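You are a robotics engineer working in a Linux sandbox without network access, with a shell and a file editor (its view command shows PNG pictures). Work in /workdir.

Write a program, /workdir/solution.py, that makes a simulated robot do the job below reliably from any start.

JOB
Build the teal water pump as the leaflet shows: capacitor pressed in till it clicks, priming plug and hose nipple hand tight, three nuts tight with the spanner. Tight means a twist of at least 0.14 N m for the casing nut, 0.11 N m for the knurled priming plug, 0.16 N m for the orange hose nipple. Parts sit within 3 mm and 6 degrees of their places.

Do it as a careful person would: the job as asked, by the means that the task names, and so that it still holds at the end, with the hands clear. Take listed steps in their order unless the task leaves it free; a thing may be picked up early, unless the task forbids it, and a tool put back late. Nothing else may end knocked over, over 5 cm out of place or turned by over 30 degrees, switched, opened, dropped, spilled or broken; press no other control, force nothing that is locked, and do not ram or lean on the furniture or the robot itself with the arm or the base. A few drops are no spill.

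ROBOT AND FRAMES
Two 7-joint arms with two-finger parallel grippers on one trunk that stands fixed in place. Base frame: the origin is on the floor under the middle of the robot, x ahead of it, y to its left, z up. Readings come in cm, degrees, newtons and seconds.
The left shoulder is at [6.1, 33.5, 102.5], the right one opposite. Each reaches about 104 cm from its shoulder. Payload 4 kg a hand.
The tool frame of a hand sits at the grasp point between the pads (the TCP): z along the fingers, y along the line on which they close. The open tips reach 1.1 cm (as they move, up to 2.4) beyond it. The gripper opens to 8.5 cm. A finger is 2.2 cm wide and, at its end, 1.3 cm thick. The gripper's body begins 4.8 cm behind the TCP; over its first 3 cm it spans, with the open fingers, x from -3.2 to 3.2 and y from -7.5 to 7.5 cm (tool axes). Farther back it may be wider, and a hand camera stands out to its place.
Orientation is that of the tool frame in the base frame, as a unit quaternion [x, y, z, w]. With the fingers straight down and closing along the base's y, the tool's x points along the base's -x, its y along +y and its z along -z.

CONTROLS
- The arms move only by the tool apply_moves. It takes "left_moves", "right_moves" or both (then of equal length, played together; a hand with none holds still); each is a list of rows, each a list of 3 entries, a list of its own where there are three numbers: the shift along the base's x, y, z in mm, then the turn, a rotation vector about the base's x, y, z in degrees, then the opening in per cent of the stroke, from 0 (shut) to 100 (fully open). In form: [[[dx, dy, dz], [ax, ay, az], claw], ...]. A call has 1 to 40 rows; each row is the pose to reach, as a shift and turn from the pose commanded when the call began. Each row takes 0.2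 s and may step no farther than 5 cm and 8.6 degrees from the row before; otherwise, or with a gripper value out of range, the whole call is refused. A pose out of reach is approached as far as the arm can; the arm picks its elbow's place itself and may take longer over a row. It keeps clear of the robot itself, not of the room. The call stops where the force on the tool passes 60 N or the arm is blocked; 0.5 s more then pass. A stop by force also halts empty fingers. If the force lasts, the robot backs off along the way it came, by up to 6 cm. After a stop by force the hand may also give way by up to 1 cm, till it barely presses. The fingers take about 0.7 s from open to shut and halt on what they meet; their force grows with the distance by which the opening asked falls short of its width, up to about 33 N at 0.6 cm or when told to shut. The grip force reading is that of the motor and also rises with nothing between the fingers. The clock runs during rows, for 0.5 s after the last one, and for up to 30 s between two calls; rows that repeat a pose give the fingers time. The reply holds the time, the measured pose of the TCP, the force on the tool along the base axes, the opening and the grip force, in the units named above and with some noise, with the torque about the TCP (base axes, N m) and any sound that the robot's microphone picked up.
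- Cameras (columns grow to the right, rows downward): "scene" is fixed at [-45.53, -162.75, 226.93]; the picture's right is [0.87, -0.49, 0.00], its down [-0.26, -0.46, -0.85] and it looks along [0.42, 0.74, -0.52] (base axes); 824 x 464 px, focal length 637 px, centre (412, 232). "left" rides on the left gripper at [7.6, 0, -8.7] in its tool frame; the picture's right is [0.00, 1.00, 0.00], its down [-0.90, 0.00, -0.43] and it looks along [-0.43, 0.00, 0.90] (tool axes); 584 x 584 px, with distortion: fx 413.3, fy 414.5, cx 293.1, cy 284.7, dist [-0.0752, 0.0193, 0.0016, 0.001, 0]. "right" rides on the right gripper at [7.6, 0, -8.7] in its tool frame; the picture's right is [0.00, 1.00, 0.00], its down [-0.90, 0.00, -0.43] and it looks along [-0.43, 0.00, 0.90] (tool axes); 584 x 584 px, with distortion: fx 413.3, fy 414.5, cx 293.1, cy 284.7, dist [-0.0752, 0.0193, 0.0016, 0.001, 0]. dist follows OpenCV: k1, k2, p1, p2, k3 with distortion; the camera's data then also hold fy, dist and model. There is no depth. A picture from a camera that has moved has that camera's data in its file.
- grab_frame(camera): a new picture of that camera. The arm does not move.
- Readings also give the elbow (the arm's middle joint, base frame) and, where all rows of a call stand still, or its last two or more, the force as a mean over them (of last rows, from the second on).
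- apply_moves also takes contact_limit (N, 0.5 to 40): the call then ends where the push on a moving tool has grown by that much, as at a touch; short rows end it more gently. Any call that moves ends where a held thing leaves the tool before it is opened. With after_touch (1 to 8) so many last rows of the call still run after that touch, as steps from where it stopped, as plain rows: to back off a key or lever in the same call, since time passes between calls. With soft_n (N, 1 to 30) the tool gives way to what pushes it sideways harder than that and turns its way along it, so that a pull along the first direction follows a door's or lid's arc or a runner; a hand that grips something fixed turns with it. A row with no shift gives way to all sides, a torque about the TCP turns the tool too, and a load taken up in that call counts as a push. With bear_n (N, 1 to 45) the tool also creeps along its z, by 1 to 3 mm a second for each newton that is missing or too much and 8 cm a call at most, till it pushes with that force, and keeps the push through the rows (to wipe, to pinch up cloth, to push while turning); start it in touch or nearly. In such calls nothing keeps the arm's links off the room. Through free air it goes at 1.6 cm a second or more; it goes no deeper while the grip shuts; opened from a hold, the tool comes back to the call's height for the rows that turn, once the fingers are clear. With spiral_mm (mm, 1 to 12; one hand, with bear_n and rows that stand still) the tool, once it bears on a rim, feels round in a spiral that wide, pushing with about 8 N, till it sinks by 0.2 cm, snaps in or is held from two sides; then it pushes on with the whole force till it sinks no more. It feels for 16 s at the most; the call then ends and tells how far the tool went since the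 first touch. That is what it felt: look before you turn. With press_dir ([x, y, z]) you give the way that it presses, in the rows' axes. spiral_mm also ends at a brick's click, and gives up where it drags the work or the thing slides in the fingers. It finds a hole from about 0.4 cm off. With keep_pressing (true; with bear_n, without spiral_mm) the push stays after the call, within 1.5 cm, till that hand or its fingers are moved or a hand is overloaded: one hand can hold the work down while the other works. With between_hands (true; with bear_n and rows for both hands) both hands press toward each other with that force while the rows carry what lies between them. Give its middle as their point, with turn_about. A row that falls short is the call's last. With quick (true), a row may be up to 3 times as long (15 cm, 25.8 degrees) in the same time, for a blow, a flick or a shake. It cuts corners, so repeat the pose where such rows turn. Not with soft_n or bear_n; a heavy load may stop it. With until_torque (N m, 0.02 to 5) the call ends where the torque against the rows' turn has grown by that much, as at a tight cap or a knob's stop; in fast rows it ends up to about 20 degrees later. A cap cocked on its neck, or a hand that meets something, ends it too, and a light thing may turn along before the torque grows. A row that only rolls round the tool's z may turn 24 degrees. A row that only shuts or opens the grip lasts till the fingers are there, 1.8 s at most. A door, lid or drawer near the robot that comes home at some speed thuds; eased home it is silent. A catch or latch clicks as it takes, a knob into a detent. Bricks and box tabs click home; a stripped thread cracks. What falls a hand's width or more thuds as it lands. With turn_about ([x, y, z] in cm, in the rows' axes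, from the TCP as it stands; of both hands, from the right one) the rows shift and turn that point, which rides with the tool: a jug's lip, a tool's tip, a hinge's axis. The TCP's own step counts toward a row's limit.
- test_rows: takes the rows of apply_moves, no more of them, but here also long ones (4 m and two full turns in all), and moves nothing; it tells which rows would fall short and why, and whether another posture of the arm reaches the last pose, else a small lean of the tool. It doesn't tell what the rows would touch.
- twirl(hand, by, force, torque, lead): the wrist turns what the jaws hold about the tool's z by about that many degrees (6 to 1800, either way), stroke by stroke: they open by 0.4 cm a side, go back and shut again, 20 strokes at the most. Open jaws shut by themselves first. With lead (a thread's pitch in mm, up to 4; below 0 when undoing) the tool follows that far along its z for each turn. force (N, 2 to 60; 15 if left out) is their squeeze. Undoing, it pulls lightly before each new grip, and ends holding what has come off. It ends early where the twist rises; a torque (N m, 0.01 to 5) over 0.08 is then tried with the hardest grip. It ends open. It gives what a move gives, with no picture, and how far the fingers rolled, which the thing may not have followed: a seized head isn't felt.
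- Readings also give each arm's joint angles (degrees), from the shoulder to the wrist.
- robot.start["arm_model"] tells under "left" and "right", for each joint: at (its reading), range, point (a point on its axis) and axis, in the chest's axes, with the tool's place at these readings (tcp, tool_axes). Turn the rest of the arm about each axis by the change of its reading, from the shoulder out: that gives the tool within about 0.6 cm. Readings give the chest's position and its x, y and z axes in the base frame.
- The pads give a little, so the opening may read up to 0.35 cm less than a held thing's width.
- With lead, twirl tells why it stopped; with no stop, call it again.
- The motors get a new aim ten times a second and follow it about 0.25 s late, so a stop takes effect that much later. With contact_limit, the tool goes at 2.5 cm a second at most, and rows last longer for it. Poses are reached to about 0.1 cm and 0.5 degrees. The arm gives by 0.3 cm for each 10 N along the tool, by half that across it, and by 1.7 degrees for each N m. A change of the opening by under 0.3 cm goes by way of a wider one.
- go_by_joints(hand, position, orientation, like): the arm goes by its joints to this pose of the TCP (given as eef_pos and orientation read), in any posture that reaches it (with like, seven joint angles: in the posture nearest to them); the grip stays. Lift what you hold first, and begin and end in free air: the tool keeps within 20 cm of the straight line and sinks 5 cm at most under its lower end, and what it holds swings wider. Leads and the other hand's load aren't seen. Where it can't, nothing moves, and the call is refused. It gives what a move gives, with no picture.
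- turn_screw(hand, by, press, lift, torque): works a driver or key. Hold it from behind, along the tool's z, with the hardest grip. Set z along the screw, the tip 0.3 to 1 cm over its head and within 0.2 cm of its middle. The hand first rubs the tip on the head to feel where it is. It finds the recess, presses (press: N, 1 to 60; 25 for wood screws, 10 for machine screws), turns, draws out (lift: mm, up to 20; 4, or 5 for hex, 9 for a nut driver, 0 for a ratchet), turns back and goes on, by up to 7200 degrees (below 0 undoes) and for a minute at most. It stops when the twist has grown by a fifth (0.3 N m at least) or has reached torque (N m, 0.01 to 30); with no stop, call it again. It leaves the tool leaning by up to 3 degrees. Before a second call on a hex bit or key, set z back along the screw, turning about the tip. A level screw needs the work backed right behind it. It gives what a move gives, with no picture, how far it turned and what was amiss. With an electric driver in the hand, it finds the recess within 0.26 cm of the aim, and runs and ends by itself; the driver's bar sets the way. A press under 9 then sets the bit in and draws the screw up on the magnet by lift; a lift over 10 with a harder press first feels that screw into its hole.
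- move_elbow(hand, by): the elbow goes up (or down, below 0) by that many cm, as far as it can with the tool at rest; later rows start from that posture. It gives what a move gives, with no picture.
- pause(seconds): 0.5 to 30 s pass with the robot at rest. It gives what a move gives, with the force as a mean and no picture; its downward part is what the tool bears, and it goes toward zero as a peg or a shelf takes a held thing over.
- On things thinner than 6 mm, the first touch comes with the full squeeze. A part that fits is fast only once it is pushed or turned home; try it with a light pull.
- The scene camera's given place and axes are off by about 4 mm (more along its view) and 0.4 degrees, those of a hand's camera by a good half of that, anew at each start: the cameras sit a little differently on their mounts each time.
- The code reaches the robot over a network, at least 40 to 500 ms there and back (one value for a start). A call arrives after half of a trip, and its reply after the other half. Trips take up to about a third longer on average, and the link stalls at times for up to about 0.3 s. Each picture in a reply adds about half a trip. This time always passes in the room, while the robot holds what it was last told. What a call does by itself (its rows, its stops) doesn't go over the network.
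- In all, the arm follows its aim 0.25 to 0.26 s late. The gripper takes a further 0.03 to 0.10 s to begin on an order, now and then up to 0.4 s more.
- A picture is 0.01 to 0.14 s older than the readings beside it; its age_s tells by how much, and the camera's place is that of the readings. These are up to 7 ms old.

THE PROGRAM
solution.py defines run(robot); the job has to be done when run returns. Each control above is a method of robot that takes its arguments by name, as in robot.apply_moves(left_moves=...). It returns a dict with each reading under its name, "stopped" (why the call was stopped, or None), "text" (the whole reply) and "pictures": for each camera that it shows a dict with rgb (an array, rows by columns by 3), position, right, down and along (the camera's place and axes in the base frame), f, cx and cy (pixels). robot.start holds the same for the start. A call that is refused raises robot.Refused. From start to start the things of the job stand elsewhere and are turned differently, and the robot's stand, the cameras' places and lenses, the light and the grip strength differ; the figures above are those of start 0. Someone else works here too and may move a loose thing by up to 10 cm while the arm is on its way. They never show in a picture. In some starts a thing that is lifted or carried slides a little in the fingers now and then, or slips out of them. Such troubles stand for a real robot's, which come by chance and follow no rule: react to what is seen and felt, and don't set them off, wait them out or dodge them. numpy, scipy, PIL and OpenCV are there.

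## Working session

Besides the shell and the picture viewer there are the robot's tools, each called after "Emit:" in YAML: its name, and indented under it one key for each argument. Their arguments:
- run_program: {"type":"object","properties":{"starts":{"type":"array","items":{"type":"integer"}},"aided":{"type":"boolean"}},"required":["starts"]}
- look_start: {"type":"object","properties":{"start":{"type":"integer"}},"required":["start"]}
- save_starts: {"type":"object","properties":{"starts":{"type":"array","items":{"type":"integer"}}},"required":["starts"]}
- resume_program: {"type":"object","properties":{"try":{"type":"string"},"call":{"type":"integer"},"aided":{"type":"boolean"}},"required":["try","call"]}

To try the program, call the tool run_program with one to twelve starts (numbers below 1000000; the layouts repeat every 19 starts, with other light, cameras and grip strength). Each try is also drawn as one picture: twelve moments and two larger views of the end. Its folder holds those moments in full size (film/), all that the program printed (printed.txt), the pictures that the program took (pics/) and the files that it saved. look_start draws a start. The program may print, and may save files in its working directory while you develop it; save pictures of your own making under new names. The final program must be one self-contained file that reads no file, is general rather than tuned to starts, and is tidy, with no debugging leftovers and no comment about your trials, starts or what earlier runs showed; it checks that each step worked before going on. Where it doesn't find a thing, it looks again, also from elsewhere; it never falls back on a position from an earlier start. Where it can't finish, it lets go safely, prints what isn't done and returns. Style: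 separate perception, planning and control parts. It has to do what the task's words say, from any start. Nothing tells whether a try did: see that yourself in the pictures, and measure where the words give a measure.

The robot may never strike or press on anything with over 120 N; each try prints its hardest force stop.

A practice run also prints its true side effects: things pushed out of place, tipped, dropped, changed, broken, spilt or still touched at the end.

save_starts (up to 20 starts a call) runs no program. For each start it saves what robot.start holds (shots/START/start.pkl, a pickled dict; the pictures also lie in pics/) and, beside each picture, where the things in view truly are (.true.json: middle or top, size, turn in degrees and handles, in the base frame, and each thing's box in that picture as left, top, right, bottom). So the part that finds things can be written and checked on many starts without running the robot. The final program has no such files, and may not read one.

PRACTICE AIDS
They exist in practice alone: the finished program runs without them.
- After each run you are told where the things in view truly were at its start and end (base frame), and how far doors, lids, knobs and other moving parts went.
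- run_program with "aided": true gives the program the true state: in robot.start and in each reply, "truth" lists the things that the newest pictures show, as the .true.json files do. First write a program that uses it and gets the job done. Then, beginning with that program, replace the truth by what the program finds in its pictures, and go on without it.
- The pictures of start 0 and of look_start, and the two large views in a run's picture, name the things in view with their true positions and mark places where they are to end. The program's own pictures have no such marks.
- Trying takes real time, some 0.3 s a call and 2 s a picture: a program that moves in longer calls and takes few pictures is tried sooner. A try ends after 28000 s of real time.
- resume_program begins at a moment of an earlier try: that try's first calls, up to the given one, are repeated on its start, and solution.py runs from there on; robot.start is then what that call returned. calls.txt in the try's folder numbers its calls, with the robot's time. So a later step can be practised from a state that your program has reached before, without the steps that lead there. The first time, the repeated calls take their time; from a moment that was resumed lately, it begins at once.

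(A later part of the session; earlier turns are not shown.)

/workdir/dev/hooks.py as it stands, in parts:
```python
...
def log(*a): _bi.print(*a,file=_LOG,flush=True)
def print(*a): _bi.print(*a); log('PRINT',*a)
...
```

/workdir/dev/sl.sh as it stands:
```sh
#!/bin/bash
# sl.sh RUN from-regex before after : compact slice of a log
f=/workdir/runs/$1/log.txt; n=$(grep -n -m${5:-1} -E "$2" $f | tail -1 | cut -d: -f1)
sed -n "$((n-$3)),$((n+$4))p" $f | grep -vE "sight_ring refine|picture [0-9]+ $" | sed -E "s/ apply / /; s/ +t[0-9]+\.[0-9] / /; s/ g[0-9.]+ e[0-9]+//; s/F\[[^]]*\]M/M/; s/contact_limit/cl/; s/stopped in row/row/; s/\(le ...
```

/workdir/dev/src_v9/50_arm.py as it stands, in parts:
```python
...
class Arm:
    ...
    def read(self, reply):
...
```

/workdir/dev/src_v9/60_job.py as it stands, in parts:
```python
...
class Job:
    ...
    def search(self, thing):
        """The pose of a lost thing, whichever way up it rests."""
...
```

```bash
cd /workdir && sed -n '/^@dataclass/,$p' dev/src/40_plan.py | sed -n '/class Lift/,/def choose_drag/p'; grep -n "def pinch" -A14 dev/src/*.py; grep -n "def tip_reach" -A22 dev/src/*.py; cat dev/src/50_arm.py; ls runs/034_start110 runs/034_start110/film
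```

```text
class Lift:
    """A way to take a fallen part, and the lean of the hand that sets it down again."""
    grasp: np.ndarray
    width: float
    tilt: float
    cost: float

    def points(self, pose):
        return np.vstack([hand_points(pose, self.width + LIFT_SPARE), place(pose, box_points(HAND_WRIST, 5))])


def waist(part, pose):
    """The middle of a part's thickest piece, and its width."""
    radius, low, high = max(part.solid.cylinders)
    return place(pose, UP * (low + high) / 2), 2 * radius


def lifts(part, pose):
    """Ways to turn a fallen part: upright if the hand can lean that far, else only onto its side."""
    (point, width), axis = waist(part, pose), pose[:3, 2]
    tipping_angle = np.degrees(np.arctan2(part.solid.cylinders[0][0], part.height / 2))
    settles = tipping_angle - 8 if tipping_angle > 45 else 0.0      # from this lean it drops onto its foot
    ends = ((0, settles, 0), (90, 0, 40), (-90, 0, 40))
    period = 180 if part.solid.reversible else 360
    yaws = np.arange(-150, 151, 30) if axis[2] < -0.9 else bearing_of(axis) + np.array([0, 180])
    rolls = (0, -12, 12, -22, 22) if abs(axis[2]) < 0.45 else (0,)
    for yaw, tilt, depth in itertools.product(yaws, (-35, -28, -14, 0, 14, 28, 45, 62), (1.0, 0.6, 0.25)):
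        lean = np.degrees(np.arctan2(axis @ polar(1, yaw), axis[2]))
        for (end, slack, cost), turns, roll in itertools.product(ends, (-period, 0, period), rolls):
            needed = tilt + lean + turns - end
            setting = np.clip(np.clip(needed, -28, 62), needed - slack, needed + slack)
            if -35 <= setting <= 78 and not (end and part is IMPELLER):
                cost += max(0, setting - 62) + 0.1 * (abs(tilt) + abs(needed - setting)) + 0.6 * abs(roll) - 4 * depth
                yield Lift(turned(pinch(point, width, yaw, tilt, depth), roll, point, axis), width, setting, cost)
    if abs(axis[2]) < 0.45 and 2 < part.height < 6.5:
        for side, tilt, depth in itertools.product((90, -90), (-20, 0, 20, 40), (0.8, 0.3)):
            grasp = pinch(place(pose, UP * part.height / 2), part.height, bearing_of(axis) + side, tilt, depth)
            yield Lift(grasp, part.height, tilt, 50 + 0.1 * abs(tilt) - 4 * depth)


def shield_lifts(pose):
    """Ways to stand the upturned shield on its edge, one finger in its recess and one on its rim."""
    for yaw, askew, side, tilt in itertools.product(STUD_ANGLES, (0, -10, 10), (1, -1), (-14, -20)):
        grip = Grip(3.45, 1.25, tilt, 0.6, offset=(0, 2.97 * side))
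        grasp = SHIELD.upended(pose) @ grip.pose(np.zeros(3), yaw + askew)
        yield Lift(grasp, grip.width, tilt + 93, 0.2 * abs(askew) - 0.3 * tilt)


def level_lifts(part, pose):
    """Ways to carry an upright part elsewhere."""
    grip = next(seat.grip for seat in SEATS if seat.part is part)
    for yaw, lean in itertools.product(grip.yaws(pose), (0, 12)):
        grasp = tipping(pose) @ grip.pose(pose[:3, 3], yaw, grip.tilt + lean)
        yield Lift(grasp, grip.width, grip.tilt + lean, lean + 0.03 * abs(yaw))


def can_take_plumb(kinematics, grip, pose, ground):
    """Whether the upright hand gets down to a low part, clear of all that is tall."""
    def free(grasp):
        points = np.vstack([hand_points(grasp, grip.width + grip.spare), place(grasp, box_points(HAND_WRIST, 5))])
        return kinematics.reaches(raised(grasp, 4)) and ground.overlap(points[points[:, 2] > ground.bench + 2.5]) < 1

    return any(free(grip.pose(pose[:3, 3], yaw)) for yaw in grip.yaws(pose) if abs(yaw) < 125)


def choose_lift(kinematics, part, pose, ground, shun, clear):
    """The best way to take a part that has gone astray; shun: grasps that have failed."""
    def cost(lift):
        again = sum(np.linalg.norm(turn_between(lift.grasp, grasp)) < 13 for grasp in shun)
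        return lift.cost + 1000 * again + 8 * ground.overlap(lift.points(lift.grasp))

    def off_the_bench(lift):
        lowest = min(hand_points(lift.grasp, lift.width + spare)[:, 2].min() for spare in (0, LIFT_SPARE))
        return lowest > ground.bench + 0.05

    options = level_lifts(part, pose)
    if fallen(part, pose):
        options = filter(off_the_bench, shield_lifts(pose) if part is SHIELD else lifts(part, pose))
    for lift in sorted(options, key=cost):
        if kinematics.can_descend(lift.grasp, clear):
            return lift
    raise Failed("it lies out of the arm's reach")


def choose_drag(kinematics, part, pose, ground, clear):
dev/src/40_plan.py:25:def pinch(point, width, yaw, tilt, depth):
dev/src/40_plan.py-26-    """The hand's pose with a point between the pads, so far behind the tips."""
dev/src/40_plan.py-27-    axes = hand_axes(yaw, tilt)
dev/src/40_plan.py-28-    return frame(point - axes[:, 2] * (tip_reach(width) - depth), axes)
dev/src/40_plan.py-29-
dev/src/40_plan.py-30-
dev/src/40_plan.py-31-def hand_points(pose, opening):
dev/src/40_plan.py-32-    return place(pose, np.vstack([box_points(box, 4) for box in (*finger_boxes(opening), HAND_BODY, HAND_CAMERA)]))
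dev/src/40_plan.py-33-
dev/src/40_plan.py-34-
dev/src/40_plan.py-35-@dataclass
dev/src/40_plan.py-36-class Grip:
dev/src/40_plan.py-37-    """Where the fingers take a part: its width there, and the height of the tips' lowest corner."""
dev/src/40_plan.py-38-    width: float
dev/src/40_plan.py-39-    low: float
dev/src/10_head.py:116:def tip_reach(width):
dev/src/10_head.py-117-    """How far the finger tips stand beyond the tool point at an opening."""
dev/src/10_head.py-118-    return float(np.sqrt(5.75 ** 2 - (width / 2 - 0.55) ** 2) - 3.3)
dev/src/10_head.py-119-
dev/src/10_head.py-120-
dev/src/10_head.py-121-def finger_boxes(width):
dev/src/10_head.py-122-    """Boxes in the tool's frame that hold the fingers and their links, as ranges of x, y and z."""
dev/src/10_head.py-123-    half, tip = width / 2, tip_reach(width)
dev/src/10_head.py-124-    boxes = np.array([[(-1.15, 1.15), (half - 0.05, half + 1.4), (tip - 4.0, tip + 0.05)],
dev/src/10_head.py-125-                      [(-1.5, 1.5), (half + 0.4, half + 2.6), (tip - 5.6, tip - 3.2)],
dev/src/10_head.py-126-                      [(-2.0, 2.0), (1.6, half + 2.6), (-6.3, tip - 5.2)]])
dev/src/10_head.py-127-    return np.vstack([boxes, boxes * [[1], [-1], [1]]])
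dev/src/10_head.py-128-
dev/src/10_head.py-129-
dev/src/10_head.py-130-def box_points(box, count=2):
dev/src/10_head.py-131-    return np.array(list(itertools.product(*(np.linspace(*span, count) for span in box))))
dev/src/10_head.py-132-
dev/src/10_head.py-133-
# ======================================================================================
# Control
# ======================================================================================

STROKE = 8.5
SAG = 1.5                   # how far the tool may sink on its way through free air


class Arm:
    """The left arm, moved by absolute poses."""

    def __init__(self, robot):
        self.robot = robot
        self.kinematics = Kinematics(robot.start["arm_model"]["left"],
                                     np.array(robot.start["chest position"]))
        self.mount = np.eye(4)
        self.opening = STROKE
        self.heard = ""
        self.load = 0.0
        self.read(robot.start)
        self.aim = self.pose

    def read(self, reply):
        self.reply = reply
        self.pose = frame(reply["left_eef_pos"], Rotation.from_quat(reply["left_orientation"]).as_matrix())
        self.width = reply["left_width"]
        self.angles = np.array(reply["left_joint angles"])
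        self.force = np.array(reply.get("left_mean force", reply["left_force"]))
        self.torque = np.array(reply["left_wrist_torque"])
        self.stopped = reply["stopped"]
        self.heard += reply["text"]
        return self.stopped

    def call(self, control, goal=None, **arguments):
        """Runs a control, keeps track of the commanded pose, and notices a lost load."""
        stopped = self.read(getattr(self.robot, control)(**arguments))
        if goal is not None and stopped and "row's line" in stopped:
            way = goal[:3, 3] - self.aim[:3, 3]
            share = (self.pose - self.aim)[:3, 3] @ way / max(way @ way, 1e-9)
            self.aim = between(self.aim, goal, np.clip(share, 0, 1))
        elif goal is not None and not stopped and np.linalg.norm((goal - self.pose)[:3, 3]) < 1.0:
            self.aim = goal
        elif control != "pause":
            self.aim = self.pose
        if self.load and (self.width < 0.6 * self.load or "left the tool" in (stopped or "")):
            self.load = 0.0
            raise Dropped("it slipped out of the fingers")
        if "left the tool" in (stopped or ""):
            raise Failed("a move was cut short")
        return stopped

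    def play(self, steps, **options):
        """Runs rows given as (shift, turn, opening) from the commanded pose."""
        rows = [[[float(v) for v in np.multiply(shift, 10)], [float(v) for v in rotation],
                 float(np.clip(100 * opening / STROKE, 0, 100))] for shift, rotation, opening in steps]
        poses = [frame(self.aim[:3, 3] + shift,
                       Rotation.from_rotvec(rotation, degrees=True).as_matrix() @ self.aim[:3, :3])
                 for shift, rotation, _ in steps]
        if not self.elbow_allows(poses):
            self.call("move_elbow", self.aim, hand="left", by=10)
            if self.stopped or not self.elbow_allows(poses):
                raise Failed("the elbow would swing out too far")
        self.opening = steps[-1][2]
        return self.call("apply_moves", poses[-1], left_moves=rows, **options)

    def elbow_allows(self, poses):
        swing = self.kinematics.track(self.angles, [])[0]
        return self.kinematics.track(self.angles, poses)[0] < max(ELBOW_ROOM, swing + 2)

    def step(self, shift=(0, 0, 0), rotation=(0, 0, 0), pace=3.0, spin=6.0, hold=0, opening=None, **options):
        """Shifts and turns the hand in a straight line, by at most pace and spin a row."""
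        shift, rotation = np.array(shift, float), np.array(rotation, float)
        opening = self.opening if opening is None else opening
        count = int(np.ceil(max(np.linalg.norm(shift) / pace, np.linalg.norm(rotation) / spin, 1e-6)))
        count = min(count, 40 - hold)
        shares = [min(1, (k + 1) / count) for k in range(count + hold)]
        return self.play([(shift * s, rotation * s, opening) for s in shares], **options)

    def move(self, pose, **options):
        return self.step(pose[:3, 3] - self.aim[:3, 3], turn_between(self.aim, pose), **options)

    def follow(self, waypoints, **options):
        """Runs through (pose, opening) pairs, one to a row."""
        return self.play([(pose[:3, 3] - self.aim[:3, 3], turn_between(self.aim, pose), opening)
                          for pose, opening in waypoints], **options)

    def orbit(self, centre, angle, hold=0):
        """Turns the hand about an upright axis."""
        waypoints = arc(self.aim, centre, 0, angle, 1 + int(abs(angle) / 6), self.opening)
        return self.follow(waypoints + waypoints[-1:] * hold)

    def settle(self, pose, within=0.04, tries=6):
        """Moves to a pose and works off the error that the joints' friction leaves."""
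        self.move(pose, pace=1.5, hold=3)
        for _ in range(tries):
            miss, twist = pose[:3, 3] - self.pose[:3, 3], turn_between(self.pose, pose)
            if self.stopped or (np.linalg.norm(miss * [1, 1, 0.5]) < within and np.linalg.norm(twist) < 0.4):
                break
            self.step(0.6 * miss, twist if np.linalg.norm(twist) > 0.3 else 0 * twist, hold=3)

    def swing(self, pose, ahead=()):
        """Goes to a pose in free air by the joints, which also renews the posture."""
        angles = self.kinematics.posture(pose, ahead)
        if angles is None:
            raise Failed("a place is out of the arm's reach")
        self.swing_by(pose, angles, 3)

    def swing_by(self, pose, angles, splits):
        """Where the tool would sag on its way, or no way is found, it goes in halves."""
        halfway, middle, sag = self.kinematics.halfway(self.angles, angles)
        if sag < SAG or not splits:
            try:
                if self.call("go_by_joints", pose, hand="left", position=pose[:3, 3].tolist(), like=angles.tolist(),
                             orientation=Rotation.from_matrix(pose[:3, :3]).as_quat().tolist()):
                    raise Failed("the arm met something on its way")
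                return
            except self.robot.Refused:
                if not splits:
                    raise
        self.swing_by(halfway, middle, splits - 1)
        self.swing_by(pose, angles, splits - 1)

    def rise(self, clear):
        """Goes up to the clear height; where the stretched arm doesn't lift its load, it draws it in."""
        for inward, short in ((0.0, 0.5), (1.5, 1.5), (3.0, 1.5)):
            if self.pose[2, 3] > clear - short:
                return
            start = shifted(self.pose, polar(-inward, self.kinematics.heading(self.pose[:3, 3])))
            aloft = self.kinematics.aloft(start, clear)
            (self.move if self.elbow_allows([aloft]) else self.swing)(aloft)
            if self.stopped and "blocked" not in self.stopped:
                break
        if self.pose[2, 3] < clear - 1.5:
            raise Failed("the hand doesn't get up")

    def travel(self, pose, clear, ahead=()):
        """Goes up to the clear height, across, and down to the pose."""
        self.rise(clear)
        self.swing(self.kinematics.aloft(pose, clear), [pose, *ahead])
        if np.linalg.norm(self.pose[:3, 3] - pose[:3, 3]) > 0.3:
            self.move(pose, pace=0.5, contact_limit=12)
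        if self.stopped:
            raise Failed("the hand met something on its way")

    def lower(self, depth, force, pace=0.1):
        """Goes straight down; tells whether it touched something."""
        return self.step(-UP * depth, pace=pace, contact_limit=force)

    def feel(self, force):
        """Presses down, feels round in a small spiral for the way in, and pushes on."""
        row = [[0, 0, 0], [0, 0, 0], 100 * self.opening / STROKE]
        self.call("apply_moves", left_moves=[row] * 3, bear_n=force, spiral_mm=2.5, press_dir=[0, 0, -1])

    def grip(self, opening):
        self.load = 0.0
        self.step(opening=opening, hold=1)
        return self.width

    def twist(self, centre):
        """The torque with which the hand turns a thing clockwise about an upright axis."""
        return float(self.torque[2] + np.cross(self.pose[:3, 3] - centre, self.force)[2] / 100)

    def sidestep(self):
        """The shift that would ease a sideways push on the resting tool, if there is one."""
        push = self.force * [1, 1, 0]
        return np.clip(0.03 * push, -0.12, 0.12) * (np.linalg.norm(push) > 1.2)

    def relax(self, centre):
        """Takes the sideways push and the twist about an upright axis off the resting tool."""
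        for _ in range(4):
            twist, aside = self.twist(centre), self.sidestep()
            if abs(twist) < 0.07 and not aside.any():
                return
            self.follow([(shifted(turned(self.aim, 7 * twist, centre), aside), self.opening)] * 4)

    def wait(self, seconds=0.5):
        self.call("pause", seconds=seconds)

    def look(self):
        self.wait()
        picture = self.robot.grab_frame(camera="left")["pictures"]["left"]
        return View(picture, self.pose, self.width, self.mount)


runs/034_start110:
calls.txt
ck
film
film.png
log.txt
maps.pkl
pics
printed.txt
shots.pkl
solution.py

runs/034_start110/film:
00_0s.png
01_53s.png
02_119s.png
03_169s.png
04_241s.png
05_362s.png
06_614s.png
07_862s.png
08_1128s.png
09_1351s.png
10_1587s.png
11_1845s.png
```

```bash
cd /workdir && cat /tmp/t1.out | awk '{print $1,$2,$3,$4,$5,$6,$7,$8,$11,$14}' | column -c 200 | head -30; cat > /tmp/flips.py <<'E'
import re,glob,sys
for fn in sorted(glob.glob('/workdir/runs/0[23]*/log.txt')) if len(sys.argv)<2 else sorted(glob.glob(f'/workdir/runs/{sys.argv[1]}*/log.txt')):
    L=open(fn).read().split('\n')
    for i,l in enumerate(L):
        if 'TOPPLED' in l:
            j=max(k for k in range(i) if 'choose_spot' in L[k]); seg=L[j:i]
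            def g(x,key): m=re.search(key+r'(\[[^]]*\]|[\d.]+)',x); return m[1] if m else ''
            gi=next(k for k,x in enumerate(seg) if ' c0 ' in x)
            li=next((k for k,x in enumerate(seg) if "'contact_limit': 3" in x),None)
            if li is None: continue
            hk=next((x for x in seg if "'contact_limit': 8" in x),'')
            nx=next((x for x in L[i:] if 'study end shield' in x and float(x.split(' s')[-1])>0.5),'')
            print(fn.split('/')[-2],re.search(r'yaw.*set \d+',L[j-1])[0],'w',g(seg[gi],' w'),g(seg[gi+1],' w'),g(seg[li],' w'),'z',g(seg[li],'-> ').split(',')[-1],'touch' if 'stopped' in seg[li] else 'none','open',g(seg[li+1],'M'),'back',g(seg[li+2],' F'),'up',g(seg[li+3],' F'),'thud' if any('thud' in x for x in seg) else '','hook',g(hk,' F'),'=>',re.search(r'\([^)]*\) y\S+ l\S+',nx)[0] if nx else None)
E
python3 /tmp/flips.py
```

```text
032_start3 yaw -0 tilt 4 w4.2 set 86 w 4.21 4.21 4.21 z 80.33] touch open [-0.27,-0.22,0.51] back [-0.2,0.8,-0.1] up [0.8,0.8,0.5]  hook [-0.5,-1.1,1.4] => (61.48,20.03,77.04) y1.9 l174.5
032_start3 yaw 2 tilt 8 w3.5 set 79 w 3.47 3.47 3.47 z 78.99] touch open [0.19,-0.1,0.05] back [0.5,0.8,0.2] up [0.3,0.2,0.4]  hook [0.0,-0.4,0.5] => (68.93,44.39,74.05) y-56.8 l0.0
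032_start3 yaw 63 tilt 4 w4.2 set 86 w 4.2 4.2 4.2 z 80.29] touch open [0.48,-0.09,0.24] back [-0.6,0.0,0.2] up [0.1,0.4,0.8]  hook [0.1,-0.3,-0.1] => (66.28,22.68,74.30) y15.0 l3.0
032_start3 yaw 99 tilt 14 w3.5 set 79 w 3.44 3.44 3.44 z 80.79] touch open [0.12,0.28,-2.16] back [0.6,0.3,-2.3] up [0.0,0.0,-3.1] thud hook [0.4,0.5,-1.0] => (82.78,48.13,76.67) y-59.3 l179.8
032_start3 yaw 171 tilt 14 w3.5 set 79 w 3.46 3.46 3.46 z 79.01] touch open [0.16,-0.08,-0.26] back [0.2,-1.0,2.0] up [-0.7,-0.5,-0.6]  hook [0.4,0.0,-0.3] => (71.70,44.61,74.05) y50.2 l0.0
032_start7 yaw 3 tilt 4 w4.2 set 86 w 4.2 4.2 4.2 z 79.69] touch open [0.07,-0.08,0.8] back [0.3,-0.4,-0.2] up [0.8,0.2,-0.4]  hook [0.3,-1.1,0.6] => (69.93,53.30,76.68) y-47.9 l179.8
032_start7 yaw -48 tilt 14 w3.5 set 79 w 3.45 3.13 3.13 z 78.55] touch open [0.29,-0.05,-0.02] back [0.7,-0.7,1.2] up [-0.1,-0.1,0.2]  hook [-0.5,-0.1,-0.1] => (78.33,41.77,76.65) y-19.2 l179.9
032_start7 yaw 101 tilt 14 w3.5 set 79 w 3.45 3.45 3.45 z 80.16] touch open [-0.18,0.35,-3.05] back [0.0,0.7,-3.2] up [0.3,-0.3,-4.0] thud hook [0.3,-0.1,-0.6] => (81.67,45.31,76.66) y-29.1 l179.9
032_start7 yaw -149 tilt 20 w3.5 set 73 w 3.23 3.11 3.11 z 78.44] none open [-0.01,0.0,-0.2] back [-0.8,0.4,-0.1] up [0.1,-0.8,0.0]  hook [-0.1,-0.1,-0.3] => (83.19,46.00,76.66) y-4.5 l179.7
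032_start7 yaw -134 tilt 14 w3.5 set 79 w 3.42 3.42 3.42 z 79.0] touch open [-0.16,0.0,0.13] back [-0.3,0.0,1.3] up [-0.2,0.7,-0.4]  hook [-0.2,0.0,-0.1] => (71.81,45.23,74.07) y58.9 l0.0
033_start41 yaw 93 tilt 19 w3.5 set 79 w 3.46 3.46 3.46 z 80.02] touch open [0.06,-0.1,-3.02] back [1.0,-0.4,-2.6] up [-0.2,0.1,-3.8]  hook [-0.5,0.3,-0.1] => (81.57,43.45,76.64) y13.8 l179.9
033_start41 yaw 134 tilt 14 w3.5 set 79 w 3.47 3.47 3.47 z 79.04] touch open [0.01,0.0,0.09] back [-0.2,-0.5,0.5] up [-0.3,-0.9,0.2]  hook [-0.2,0.2,0.3] => (71.77,42.66,74.03) y-56.1 l0.0
034_start105 yaw 28 tilt 20 w3.5 set 79 w 3.44 3.44 3.4 z 79.9] touch open [0.05,0.2,-3.09] back [-0.4,-0.8,-4.0] up [-0.8,1.0,-3.6] thud hook [0.5,0.4,-0.1] => (80.84,46.31,76.66) y-2.9 l179.9
034_start105 yaw -117 tilt 28 w3.5 set 79 w 3.48 3.48 3.44 z 79.67] touch open [0.03,0.31,-1.41] back [0.2,1.3,-3.3] up [-0.2,0.6,-3.4] thud hook [0.0,1.4,0.0] => (78.09,49.59,76.66) y-20.2 l179.7
034_start105 yaw -140 tilt 14 w3.5 set 79 w 3.45 3.45 3.45 z 80.13] touch open [0.14,0.18,-2.89] back [-0.9,0.2,-2.2] up [1.0,0.1,-3.4]  hook [-0.3,0.1,0.4] => (79.27,45.53,76.69) y59.6 l179.9
034_start105 yaw 180 tilt 14 w3.5 set 79 w 3.42 3.42 3.42 z 79.02] touch open [0.25,-0.06,-0.05] back [-0.7,0.1,-0.3] up [0.1,0.5,0.2]  hook [0.3,-0.4,0.5] => (71.92,52.26,74.06) y56.5 l0.0
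034_start110 yaw 92 tilt 14 w3.5 set 79 w 3.47 3.01 3.01 z 78.33] none open [-0.1,-0.15,-0.48] back [1.3,-0.7,-0.6] up [-0.2,0.5,0.5]  hook [0.6,-0.4,0.1] => (62.46,7.16,76.92) y6.7 l171.9
034_start110 yaw 6 tilt 6 w3.5 set 79 w 3.49 3.49 3.49 z 79.36] touch open [0.08,-0.13,0.3] back [1.0,-0.3,0.8] up [0.3,0.2,0.4]  hook [0.0,-0.8,0.4] => (61.79,7.66,77.13) y10.6 l163.3
034_start110 yaw 12 tilt 5 w3.5 set 79 w 3.47 3.47 3.47 z 79.36] touch open [0.08,-0.27,0.62] back [-0.1,-0.8,-2.2] up [0.9,0.5,-2.9] thud hook [0.4,-0.5,0.5] => (62.61,7.57,76.94) y36.1 l171.8
034_start110 yaw 35 tilt 9 w3.5 set 79 w 3.48 3.48 3.48 z 79.37] touch open [0.06,0.05,-0.21] back [-0.2,0.6,-2.7] up [1.3,0.0,-2.8] thud hook [0.1,0.5,-0.2] => (62.62,1.86,77.07) y-1.4 l166.0
034_start110 yaw -1 tilt 0 w3.5 set 79 w 3.49 3.49 3.49 z 79.38] touch open [0.37,0.04,-0.38] back [0.7,-0.7,-1.5] up [0.4,-0.5,-4.9] thud hook [0.1,0.0,-1.1] => (66.02,2.44,76.67) y-21.0 l180.0
034_start110 yaw 99 tilt 14 w3.5 set 79 w 3.48 3.48 3.01 z 78.28] none open [-0.38,-0.02,-1.44] back [-0.2,-0.4,-1.9] up [-0.7,-0.2,-2.8]  hook [-0.1,0.2,0.3] => (67.55,3.14,76.66) y37.0 l179.9
034_start110 yaw 37 tilt 14 w3.5 set 79 w 3.48 3.48 3.44 z 79.41] touch open [0.3,0.04,-0.75] back [0.4,-0.4,-3.4] up [-0.7,-0.6,-2.8]  hook [0.1,-0.3,1.0] => (66.72,-1.27,76.69) y-20.0 l179.9
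034_start110 yaw 100 tilt 14 w3.5 set 79 w 3.5 3.5 3.02 z 78.29] none open [0.01,0.01,-0.55] back [-0.6,0.0,0.4] up [0.2,0.2,0.1]  hook [0.0,0.0,-1.0] => None
bash: column: command not found
```

```bash
cd /workdir && cat dev/e031.py | head -60; sed -n '/^def choose_spot/,/^def [a-z_]*(/p' dev/src/40_plan.py; sed -n '/^class Grip/,/^class Seat/p' dev/src/40_plan.py; grep -n "SHIELD_SEAT =\|LIFT_SPARE =\|HAND_BODY =\|HAND_WRIST =\|HAND_CAMERA =" -A1 dev/src/*.py; cat dev/build.sh; grep -h "^STEP [1-4] " runs/034_start110/log.txt
```

```text
T=(62,8); FL=(70,8,-28)
def bear(arm,force,rows=None):
    still=[[0,0,0],[0,0,0],100*arm.opening/STROKE]
    arm.call('apply_moves',left_moves=rows or [still]*12,bear_n=force,press_dir=[0,0,-1])
def wig_rows(arm,r=1.2,a=1.5):
    return [[[float(v) for v in polar(r*np.sin(k*np.pi/36),40*k)],[0,0,float(a*np.sin(k*np.pi/6))],100*arm.opening/STROKE] for k in range(1,37)]
def pull_test(job,tag):
    arm=job.arm; out=[]; z0=arm.pose[2,3]
    for k in range(12):
        arm.step(UP*0.1,hold=3); out.append((round(arm.pose[2,3]-z0,2),round(float(arm.force[2]),1)))
        if arm.force[2]<-12 or (len(out)>3 and out[-4][1]<-6): break
    say('PULL',tag,'FAST' if arm.force[2]<-12 else 'free',[f for _,f in out[-4:]]); fast=arm.force[2]<-12
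    arm.lower(1.2,12 if fast else 9,0.08); return fast
def probe(job,centre,start,tag):
    arm=job.arm; job.reach_round(start,NUT_LOOSE,[turned(start,-60,centre)]); arm.move(start); arm.grip(NUT_SHUT); out=[]; done=0
    for stroke in range(14):
        for k in range(10):
            arm.orbit(centre,-6,hold=2); out.append(arm.twist(centre)); done=6*(k+1)
            if len(out)>1 and out[-1]+out[-2]>0.15 and out[-1]>0.06: break
        else:
            arm.follow(nut_regrip(start,centre),quick=True); job.strokes+=1; done=0; continue
        break
    arm.look(); tr=[t for t in DEV['lasttruth'] or [] if 'nut' in t['name'] and t['centre'][2]>85]
    say('PROBE',tag,'total',60*job.strokes+done,[int(100*t) for t in out[-7:]],[(t['centre'][2],t['yaw']) for t in tr],'pump',round(yaw_of(job.pump)))
    total=60*job.strokes+done
    arm.orbit(centre,done)
    for _ in range(2):
        arm.grip(NUT_LOOSE); arm.orbit(centre,-60); arm.grip(NUT_SHUT); arm.orbit(centre,60); job.strokes-=1
    arm.grip(NUT_LOOSE); job.withdraw(); return total
def nut_down(job,angle=0.0,n=32):
    arm=job.arm; thing=job.thing(NUT)
    def put():
        if not job.carried: job.fetch(thing,NUT_SEATS[angle].grip)
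        job.set_on(NUT_SEATS[angle],angle+yaw_of(arm.pose@thing.held)-yaw_of(arm.pose))
    job.attempt('nut',put,tries=4)
    centre=np.r_[(arm.pose@thing.held)[:2,3],job.bench]; job.strokes=0; job.part_with(); job.things.remove(thing)
    start=nut_hand(centre,yaw_of(job.pump)+angle)
    job.reach_round(start,NUT_LOOSE,[turned(start,-60,centre)]); arm.move(start); arm.grip(NUT_SHUT)
    while job.strokes<n:
        if arm.pose[2,3]>start[2,3]+0.14: arm.grip(NUT_LOOSE); arm.settle(raised(start,-0.03),0.05,2); arm.grip(NUT_SHUT)
        arm.follow((nut_stroke(start,centre)+nut_regrip(start,centre))*2,quick=True); job.strokes+=2
    return centre,start
def treat(job,kind):
    arm=job.arm; job.overview()
    if kind[0]=='p':
        top=pinch(place(job.pump,[0,0,18.7]),1.2,0,0,0); arm.grip(1.2); arm.travel(raised(top,2),job.clear(),[top]); arm.lower(3,4); bear(arm,int(kind[1:]))
    else:
        g=Grip(3.5,4.8,0,0.55).pose(place(job.pump,[0,0,12.58]),0); arm.grip(5.1); arm.travel(raised(g,3),job.clear(),[g]); arm.move(g,pace=0.3,contact_limit=6); arm.settle(g,0.05,3); arm.grip(0)
        if kind=='w': bear(arm,6); bear(arm,6,wig_rows(arm))
        if kind=='l': pull_test(job,'nut on')
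        arm.grip(5.1)
    arm.step(UP*4)
def experiment(robot,kind,treats,limit):
    job=_make(robot); arm=job.arm; steps=job.steps()
    if kind=='bare':
        job.attempt(*steps[0]); job.attempt('tow',job.tow,STACKING_PLACE); job.attempt('tow',job.tow,SCREWING_PLACE); job.height=15
        centre,start=nut_down(job,0.0,30); probe(job,centre,start,'bare'); return job
    for s in steps[:8]: job.attempt(*s)
    if kind!='B':
        so=job.set_on
def choose_spot(kinematics, part, pose, lift, ground, clear):
    """The hand's pose that sets a lifted part down on the bare mat, with room to take it up again."""
    spots = np.array(list(itertools.product(np.arange(51, 80, 1.5), np.arange(4, 56, 1.5), [ground.bench])))
    options = []
    for yaw in range(-140, 141, 20):
        hand = frame(rotation=hand_axes(yaw, lift.tilt))
        rest = hand @ inverse(lift.grasp) @ pose
        (point, width), edges = waist(part, rest), place(rest, part.solid.edges.points)
        origin = np.r_[point[:2], edges[:, 2].min()]
        hand, point, edges = shifted(hand, -origin), point - origin, edges - origin
        lying = 75 < lean_of(rest) < 105
        if lying and part is SHIELD:
            point, lying = polar(-part.radius, yaw, part.height), False
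        again = pinch(point, width, bearing_of(rest[:3, 2]) * lying, -28 * lying, 0.3)
        if abs(yaw_of(again)) > 150:
            continue
        points = np.vstack([lift.points(hand), lift.points(again), edges, ring(part.radius + 0.8, 0.2, point).points,
                            ring(part.radius / 2, 0.2, point).points])
        for spot, overlap in zip(spots, ground.overlap(points + spots[:, None])):
            if kinematics.reaches(shifted(again, spot + 5 * UP)):
                cost = 8 * overlap + 0.03 * abs(yaw) + 0.1 * gap(frame(spot), pose)
                options.append((cost, shifted(hand, spot)))
    for _, hand in sorted(options, key=lambda option: option[0])[:300]:
        if kinematics.can_descend(hand, clear):
            return hand
    raise Failed("there is no room to set it down")


def standoff(pose, distance):
class Grip:
    """Where the fingers take a part: its width there, and the height of the tips' lowest corner."""
    width: float
    low: float
    tilt: float = 0.0
    depth: float = 0.4      # how far behind the tips the pads cross the part's axis
    spare: float = 1.6      # how much wider the fingers open to reach round it
    offset: tuple = (0, 0)  # of the fingers from the part's axis: toward the camera, and to the left
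    yaw: float = 0.0        # of the hand on the part
    period: float = 0.0     # the turn after which the same grip fits again; 0 for any

    def pose(self, foot, yaw, tilt=None):
        tilt = self.tilt if tilt is None else tilt
        height = self.low + self.depth * np.cos(np.radians(tilt)) + 1.1 * np.sin(np.radians(abs(tilt)))
        return pinch(foot + turn(UP, yaw) @ [*self.offset, height], self.width, yaw, tilt, self.depth)

    def yaws(self, pose):
        if not self.period:
            return np.arange(-90.0, 91.0, 5.0)
        return wrap(yaw_of(pose) + self.yaw + np.arange(0, 360, self.period))


@dataclass
class Seat:
dev/src/40_plan.py:8:HAND_BODY = ((-3.8, 3.8), (-3.8, 3.8), (-14.0, -4.8))
dev/src/40_plan.py:9:HAND_CAMERA = ((5.0, 10.0), (-2.2, 2.2), (-11.5, -7.5))
dev/src/40_plan.py:10:HAND_WRIST = ((-5.0, 5.0), (-5.0, 5.0), (-35.0, -16.0))
dev/src/40_plan.py-11-WRIST_BACK = 30.95
--
dev/src/40_plan.py:81:SHIELD_SEAT = Seat(SHIELD, Grip(4.15, 2.13), UP * 10.8, SHAFT_TOP, 120, SHIELDED)
dev/src/40_plan.py-82-GASKET_SEAT = Seat(GASKET, Grip(1.0, -0.45, spare=0.7, offset=(0, -4.0), yaw=-90, period=360),
--
dev/src/40_plan.py:109:LIFT_SPARE = 1.5            # how much wider than a fallen part the fingers open
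dev/src/40_plan.py-110-
#!/bin/bash
# build.sh final | build.sh [extra.py]
cd /workdir
if [ "$1" = final ]; then cat dev/src/*.py > solution.py; else cat dev/src/*.py dev/hooks.py $1 > solution.py; fi
python3 -m py_compile solution.py
STEP 1 fitting the capacitor call 26 t55.2 real 341 cpu 51
STEP 2 fitting the rotor call 71 t164.1 real 451 cpu 56
STEP 3 fitting the bearing call 102 t223.3 real 531 cpu 61
STEP 4 fitting the end shield call 132 t279.2 real 607 cpu 66
```

```bash
cd /workdir && cat /tmp/t1.out | awk '{printf "%s/%s s%s w%s old %s %s new %s %s; ", $1,$2,$3,$4,$6,$7,$11,$14; if(NR%3==0) print ""}' | head -30; echo; W=260 dev/sl.sh 034_start105 "choose_spot" 0 26 1 | tail -17;  W=260 dev/sl.sh 034_start105 "choose_spot" 0 26 6 | tail -14; python3 - <<'E'
import cv2,numpy as np
ims=[cv2.imread(f'/workdir/runs/034_start110/film/{n}') for n in ('07_862s.png','08_1128s.png','09_1351s.png','10_1587s.png')]
print(ims[0].shape)
cv2.imwrite('/tmp/a.png',np.vstack([np.hstack(ims[:2]),np.hstack(ims[2:])]))
E
```

```text
100/49 s8 w5.47 old -28.9 0.56 new -60.7 0.08; 100/51 s8 w5.43 old 55.0 0.56 new 113.7 0.06; 100/59 s9 w1.33 old 55.5 0.43 new -64.8 0.5; 
100/63 s10 w1.29 old 54.9 0.45 new -65.4 0.53; 100/67 s11 w1.28 old 54.6 0.43 new -65.6 0.51; 100/88 s16 w1.38 old 5.1 0.39 new -67.6 0.5; 
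100/90 s16 w2.03 old 52.2 0.36 new -67.6 0.43; 100/91 s16 w5.49 old 53.8 0.39 new -66.1 0.46; 100/139 s18 w2.12 old 53.6 0.44 new -66.4 0.53; 
100/144 s19 w3.3 old 53.6 0.43 new -66.5 0.46; 101/58 s8 w5.47 old -32.2 0.55 new 31.0 0.11; Traceback/(most srecent wcall old   new  ; 
File/"/tmp/t1.py", sline w17, old <module>  new  ; print(s,pic,step,p['width'],'old',m[4],m[5],'new',fmt(f[0][0]),round(f[0][1],2))/ s w old   new  ; ~^^^/ s w old   new  ; 
IndexError:/list sindex wout old range  new  ; 
#229 [4] [0.4,-0.1,-0.1] r0.0 c58 -> [57.2,34.19,79.2] y28.4 l19.7 M[0.09,0.09,-0.06] T[0.02,0.01,0.0] w4.92 
#230 [2] [0.0,0.0,0.0] r0.0 c0 -> [57.21,34.2,79.22] y28.4 l19.7 M[-0.14,0.46,0.1] T[0.0,0.03,0.02] w3.44 
#231 [3] [0.0,0.0,30.0] r0.0 c0 -> [57.26,34.25,82.18] y28.4 l19.8 F[0.1,-0.2,-1.1] T[0.09,0.06,0.0] w3.44 
#232 [8] [0.6,0.6,215.1] r0.3 c0 -> [57.22,34.2,103.56] y28.5 l19.8 F[0.8,0.0,-2.9] T[0.06,0.05,0.01] w3.44 
#233 go_by -> [64.24,39.36,103.67] y24.8 l37.5 F[0.3,0.4,-2.6] T[0.05,0.09,0.01] w3.41 
#234 go_by -> [67.77,41.91,103.69] y12.8 l55.9 F[-0.7,0.2,-2.1] T[0.12,0.08,0.01] w3.41 
#235 go_by -> [71.3,44.48,103.7] y0.5 l79.0 F[0.2,-0.4,-2.6] T[0.06,0.09,0.0] w3.41 
#236 [40] [0.0,0.0,-205.8] r0.0 c0 {'cl': 12} -> [71.21,44.76,82.97] y0.6 l79.0 F[-1.1,4.0,-2.4] T[0.11,0.05,0.09] w3.4 
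#237 [5] [0.0,0.0,-28.0] r0.0 c0 -> [71.31,44.76,80.3] y-0.1 l79.0 M[0.27,3.95,-2.36] T[0.16,0.08,0.09] w3.4 
#238 [4] [-0.0,-1.7,0.1] r0.6 c0 -> [71.29,44.76,80.32] y-1.7 l79.5 M[1.23,5.13,-2.58] T[0.19,-0.01,0.24] w3.4 
#239 [4] [0.1,-1.7,-0.0] r0.6 c0 -> [71.3,44.77,80.29] y0.1 l78.8 M[0.41,6.47,-2.31] T[0.29,0.08,0.2] w3.4 
#240 [25] [-0.0,-0.0,-20.0] r0.0 c0 {'cl': 3} -> [71.31,44.74,79.9] y0.1 l78.7 F[-0.2,0.7,-3.2] T[0.14,0.06,0.01] w3.4 row 9 : the force on the tool changed by as much as was asked; CMD=LINE,as far along as the tool got
#241 [2] [0.0,0.0,0.0] r0.0 c58 -> [71.27,44.77,79.89] y-0.4 l78.8 M[0.05,0.2,-3.09] T[0.13,0.05,0.01] w4.96 
#242 [12] [-34.3,-0.1,6.8] r0.0 c58 -> [67.88,44.77,80.53] y-0.4 l78.8 F[-0.4,-0.8,-4.0] T[0.07,0.08,-0.02] w4.96 
#243 [5] [0.0,6.5,140.1] r1.0 c58 -> [67.94,45.33,94.58] y-1.3 l78.9 F[-0.8,1.0,-3.6] T[0.1,0.12,0.03] w4.96 
#244 go_by -> [71.87,43.57,94.55] y-7.3 l58.0 F[0.5,0.0,-2.5] T[0.04,0.08,0.0] w4.96 
#245 go_by -> [73.76,42.63,94.6] y1.1 l41.2 F[0.1,-0.6,-0.3] T[0.04,-0.04,0.06] w4.96 heard: thud
#499 go_by -> [74.99,45.83,99.55] y-55.5 l54.3 F[0.8,0.1,-2.7] T[0.0,0.0,-0.01] w3.45 
#500 go_by -> [73.14,45.12,99.55] y-51.2 l65.0 F[-0.3,0.4,-3.0] T[0.05,0.07,0.0] w3.45 
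#501 go_by -> [71.37,44.49,99.63] y0.0 l78.9 F[-0.1,0.1,-2.9] T[0.11,0.09,-0.01] w3.45 
#502 [34] [0.0,0.0,-165.8] r0.0 c0 {'cl': 12} -> [71.36,44.63,83.19] y-0.3 l79.0 F[-0.3,3.1,-1.5] T[0.1,0.08,0.02] w3.45 
#503 [5] [0.0,0.0,-28.0] r0.0 c0 -> [71.3,44.63,80.32] y-0.7 l78.9 M[0.54,2.47,-3.29] T[0.2,0.06,0.08] w3.45 
#504 [4] [0.0,-1.0,-0.0] r0.4 c0 -> [71.3,44.64,80.29] y-0.8 l79.1 M[0.92,3.65,-3.01] T[0.24,0.06,0.17] w3.45 
#505 [4] [0.0,-1.0,0.1] r0.0 c0 -> [71.32,44.64,80.29] y-0.8 l79.1 M[-0.08,4.5,-2.71] T[0.2,0.07,0.05] w3.45 
#506 [25] [-0.0,-0.0,-20.0] r0.0 c0 {'cl': 3} -> [71.31,44.63,80.13] y-1.2 l79.2 F[0.3,2.0,-2.7] T[0.17,0.1,0.07] w3.45 row 5 : the force on the tool changed by as much as was asked; CMD=LINE,as far along as the tool got
#507 [2] [0.0,0.0,0.0] r0.0 c58 -> [71.31,44.63,80.15] y-0.3 l79.4 M[0.14,0.18,-2.89] T[0.12,0.08,-0.03] w4.94 
#508 [12] [-34.4,-0.2,6.4] r0.0 c58 -> [67.86,44.63,80.74] y-1.2 l79.2 F[-0.9,0.2,-2.2] T[0.09,0.09,-0.03] w4.94 
#509 [5] [-0.1,3.7,138.2] r0.7 c58 -> [67.79,45.04,94.61] y-2.2 l79.1 F[1.0,0.1,-3.4] T[0.08,0.04,-0.03] w4.94 
#510 go_by -> [71.71,43.41,94.61] y-7.5 l59.6 F[-0.8,-0.3,0.4] T[0.0,-0.02,0.0] w4.94 
#511 go_by -> [73.66,42.59,94.62] y1.7 l41.6 F[0.9,0.6,-0.2] T[-0.01,0.02,0.01] w4.94 
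#512 go_by -> [75.62,41.73,94.55] y-0.3 l30.0 F[0.0,0.1,0.2] T[-0.01,0.01,-0.02] w4.94 
(400, 640, 3)
```

View /tmp/a.png

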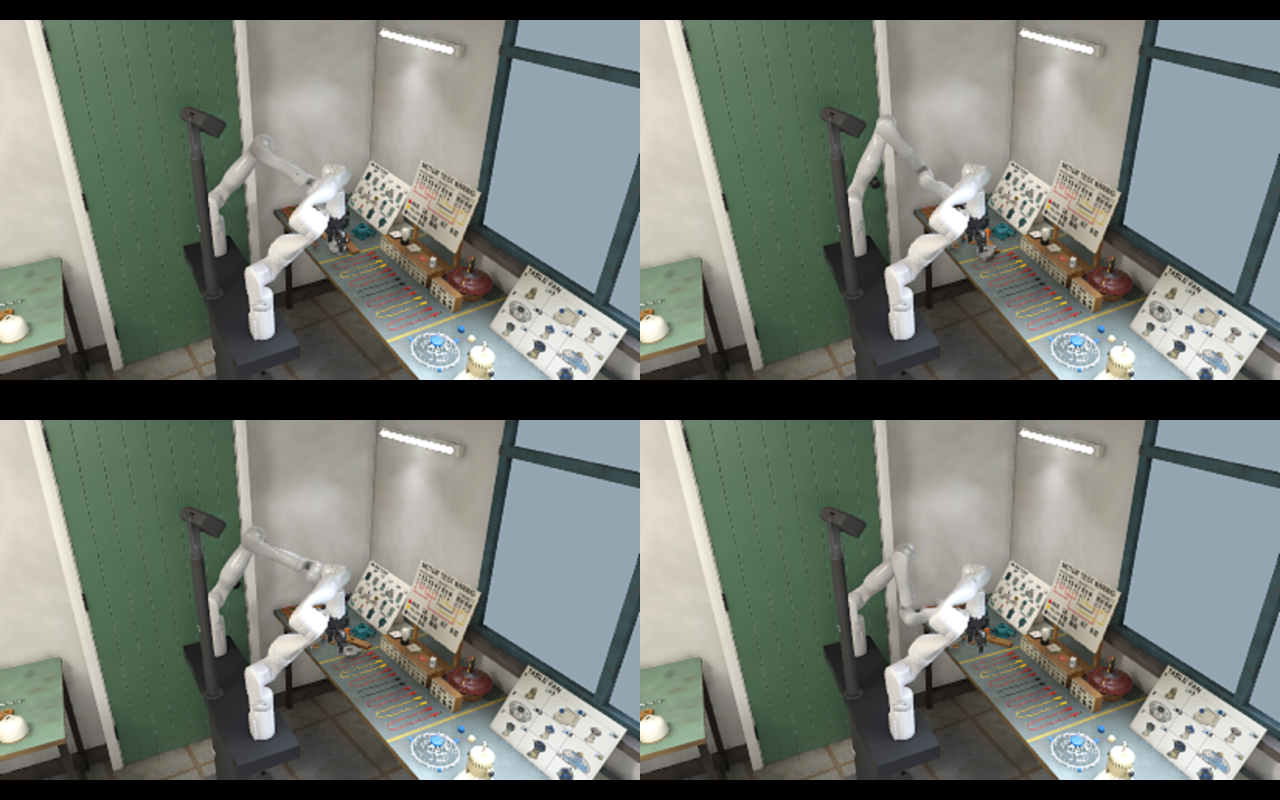

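```bash
cd /workdir && grep -nE "picture|TOPPLED" runs/034_start110/log.txt | sed -n '/^2[0-9][0-9]/,/^42[0-9]/p' | awk '{printf "%s ",$NF}'; python3 dev/sh.py 034_start110 3 0.8 2,44,45,51,52,58; sed -n '/^class Ground/,/^@dataclass/p' dev/src/40_plan.py
```

```text
31 32 33 34 35 36 37 38 39 40 41 42 43 44 45 46 47 TOPPLED 48 49 50 51 52 53 54 TOPPLED 55 56 57 58 59 60 61 TOPPLED 62 63 64 65 66 67 class Ground:
    """How high things stand on the bench: the holders, the known things, and the walls."""

    def __init__(self, maps, earlier, bodies, bench):
        def shows(test, pictures):
            return np.any([test(image) & clear for image, clear in pictures], 0)

        holders = ~shows(is_mat, maps) & (~shows(is_mat, earlier) | shows(is_wood, maps))
        heights = 1.5 * cv2.medianBlur(holders.astype(np.uint8), 5)
        heights[MAP_XS > 88.0] = heights[:, MAP_YS > 60.0] = 99.0
        self.bench, self.tops = bench, bench + heights
        for points in (*bodies, TEST_PANEL + UP * bench):
            self.add(points)

    def add(self, points):
        hull = cv2.convexHull(self.cells(points)[:, ::-1].astype(np.int32))
        patch = cv2.fillConvexPoly(np.zeros_like(self.tops), hull, points[:, 2].max())
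        self.tops = np.maximum(self.tops, cv2.dilate(patch, np.ones((7, 7))))

    @staticmethod
    def cells(points):
        cells = np.round((points[..., :2] - [MAP_XS[0], MAP_YS[0]]) / MAP_STEP).astype(int)
        return np.clip(cells, 0, [len(MAP_XS) - 1, len(MAP_YS) - 1])

    def overlap(self, points):
        """How deep points reach into things, summed."""
        cells = self.cells(points)
        return np.clip(self.tops[cells[..., 0], cells[..., 1]] + 0.1 - points[..., 2], 0, 2).sum(-1)


@dataclass
```

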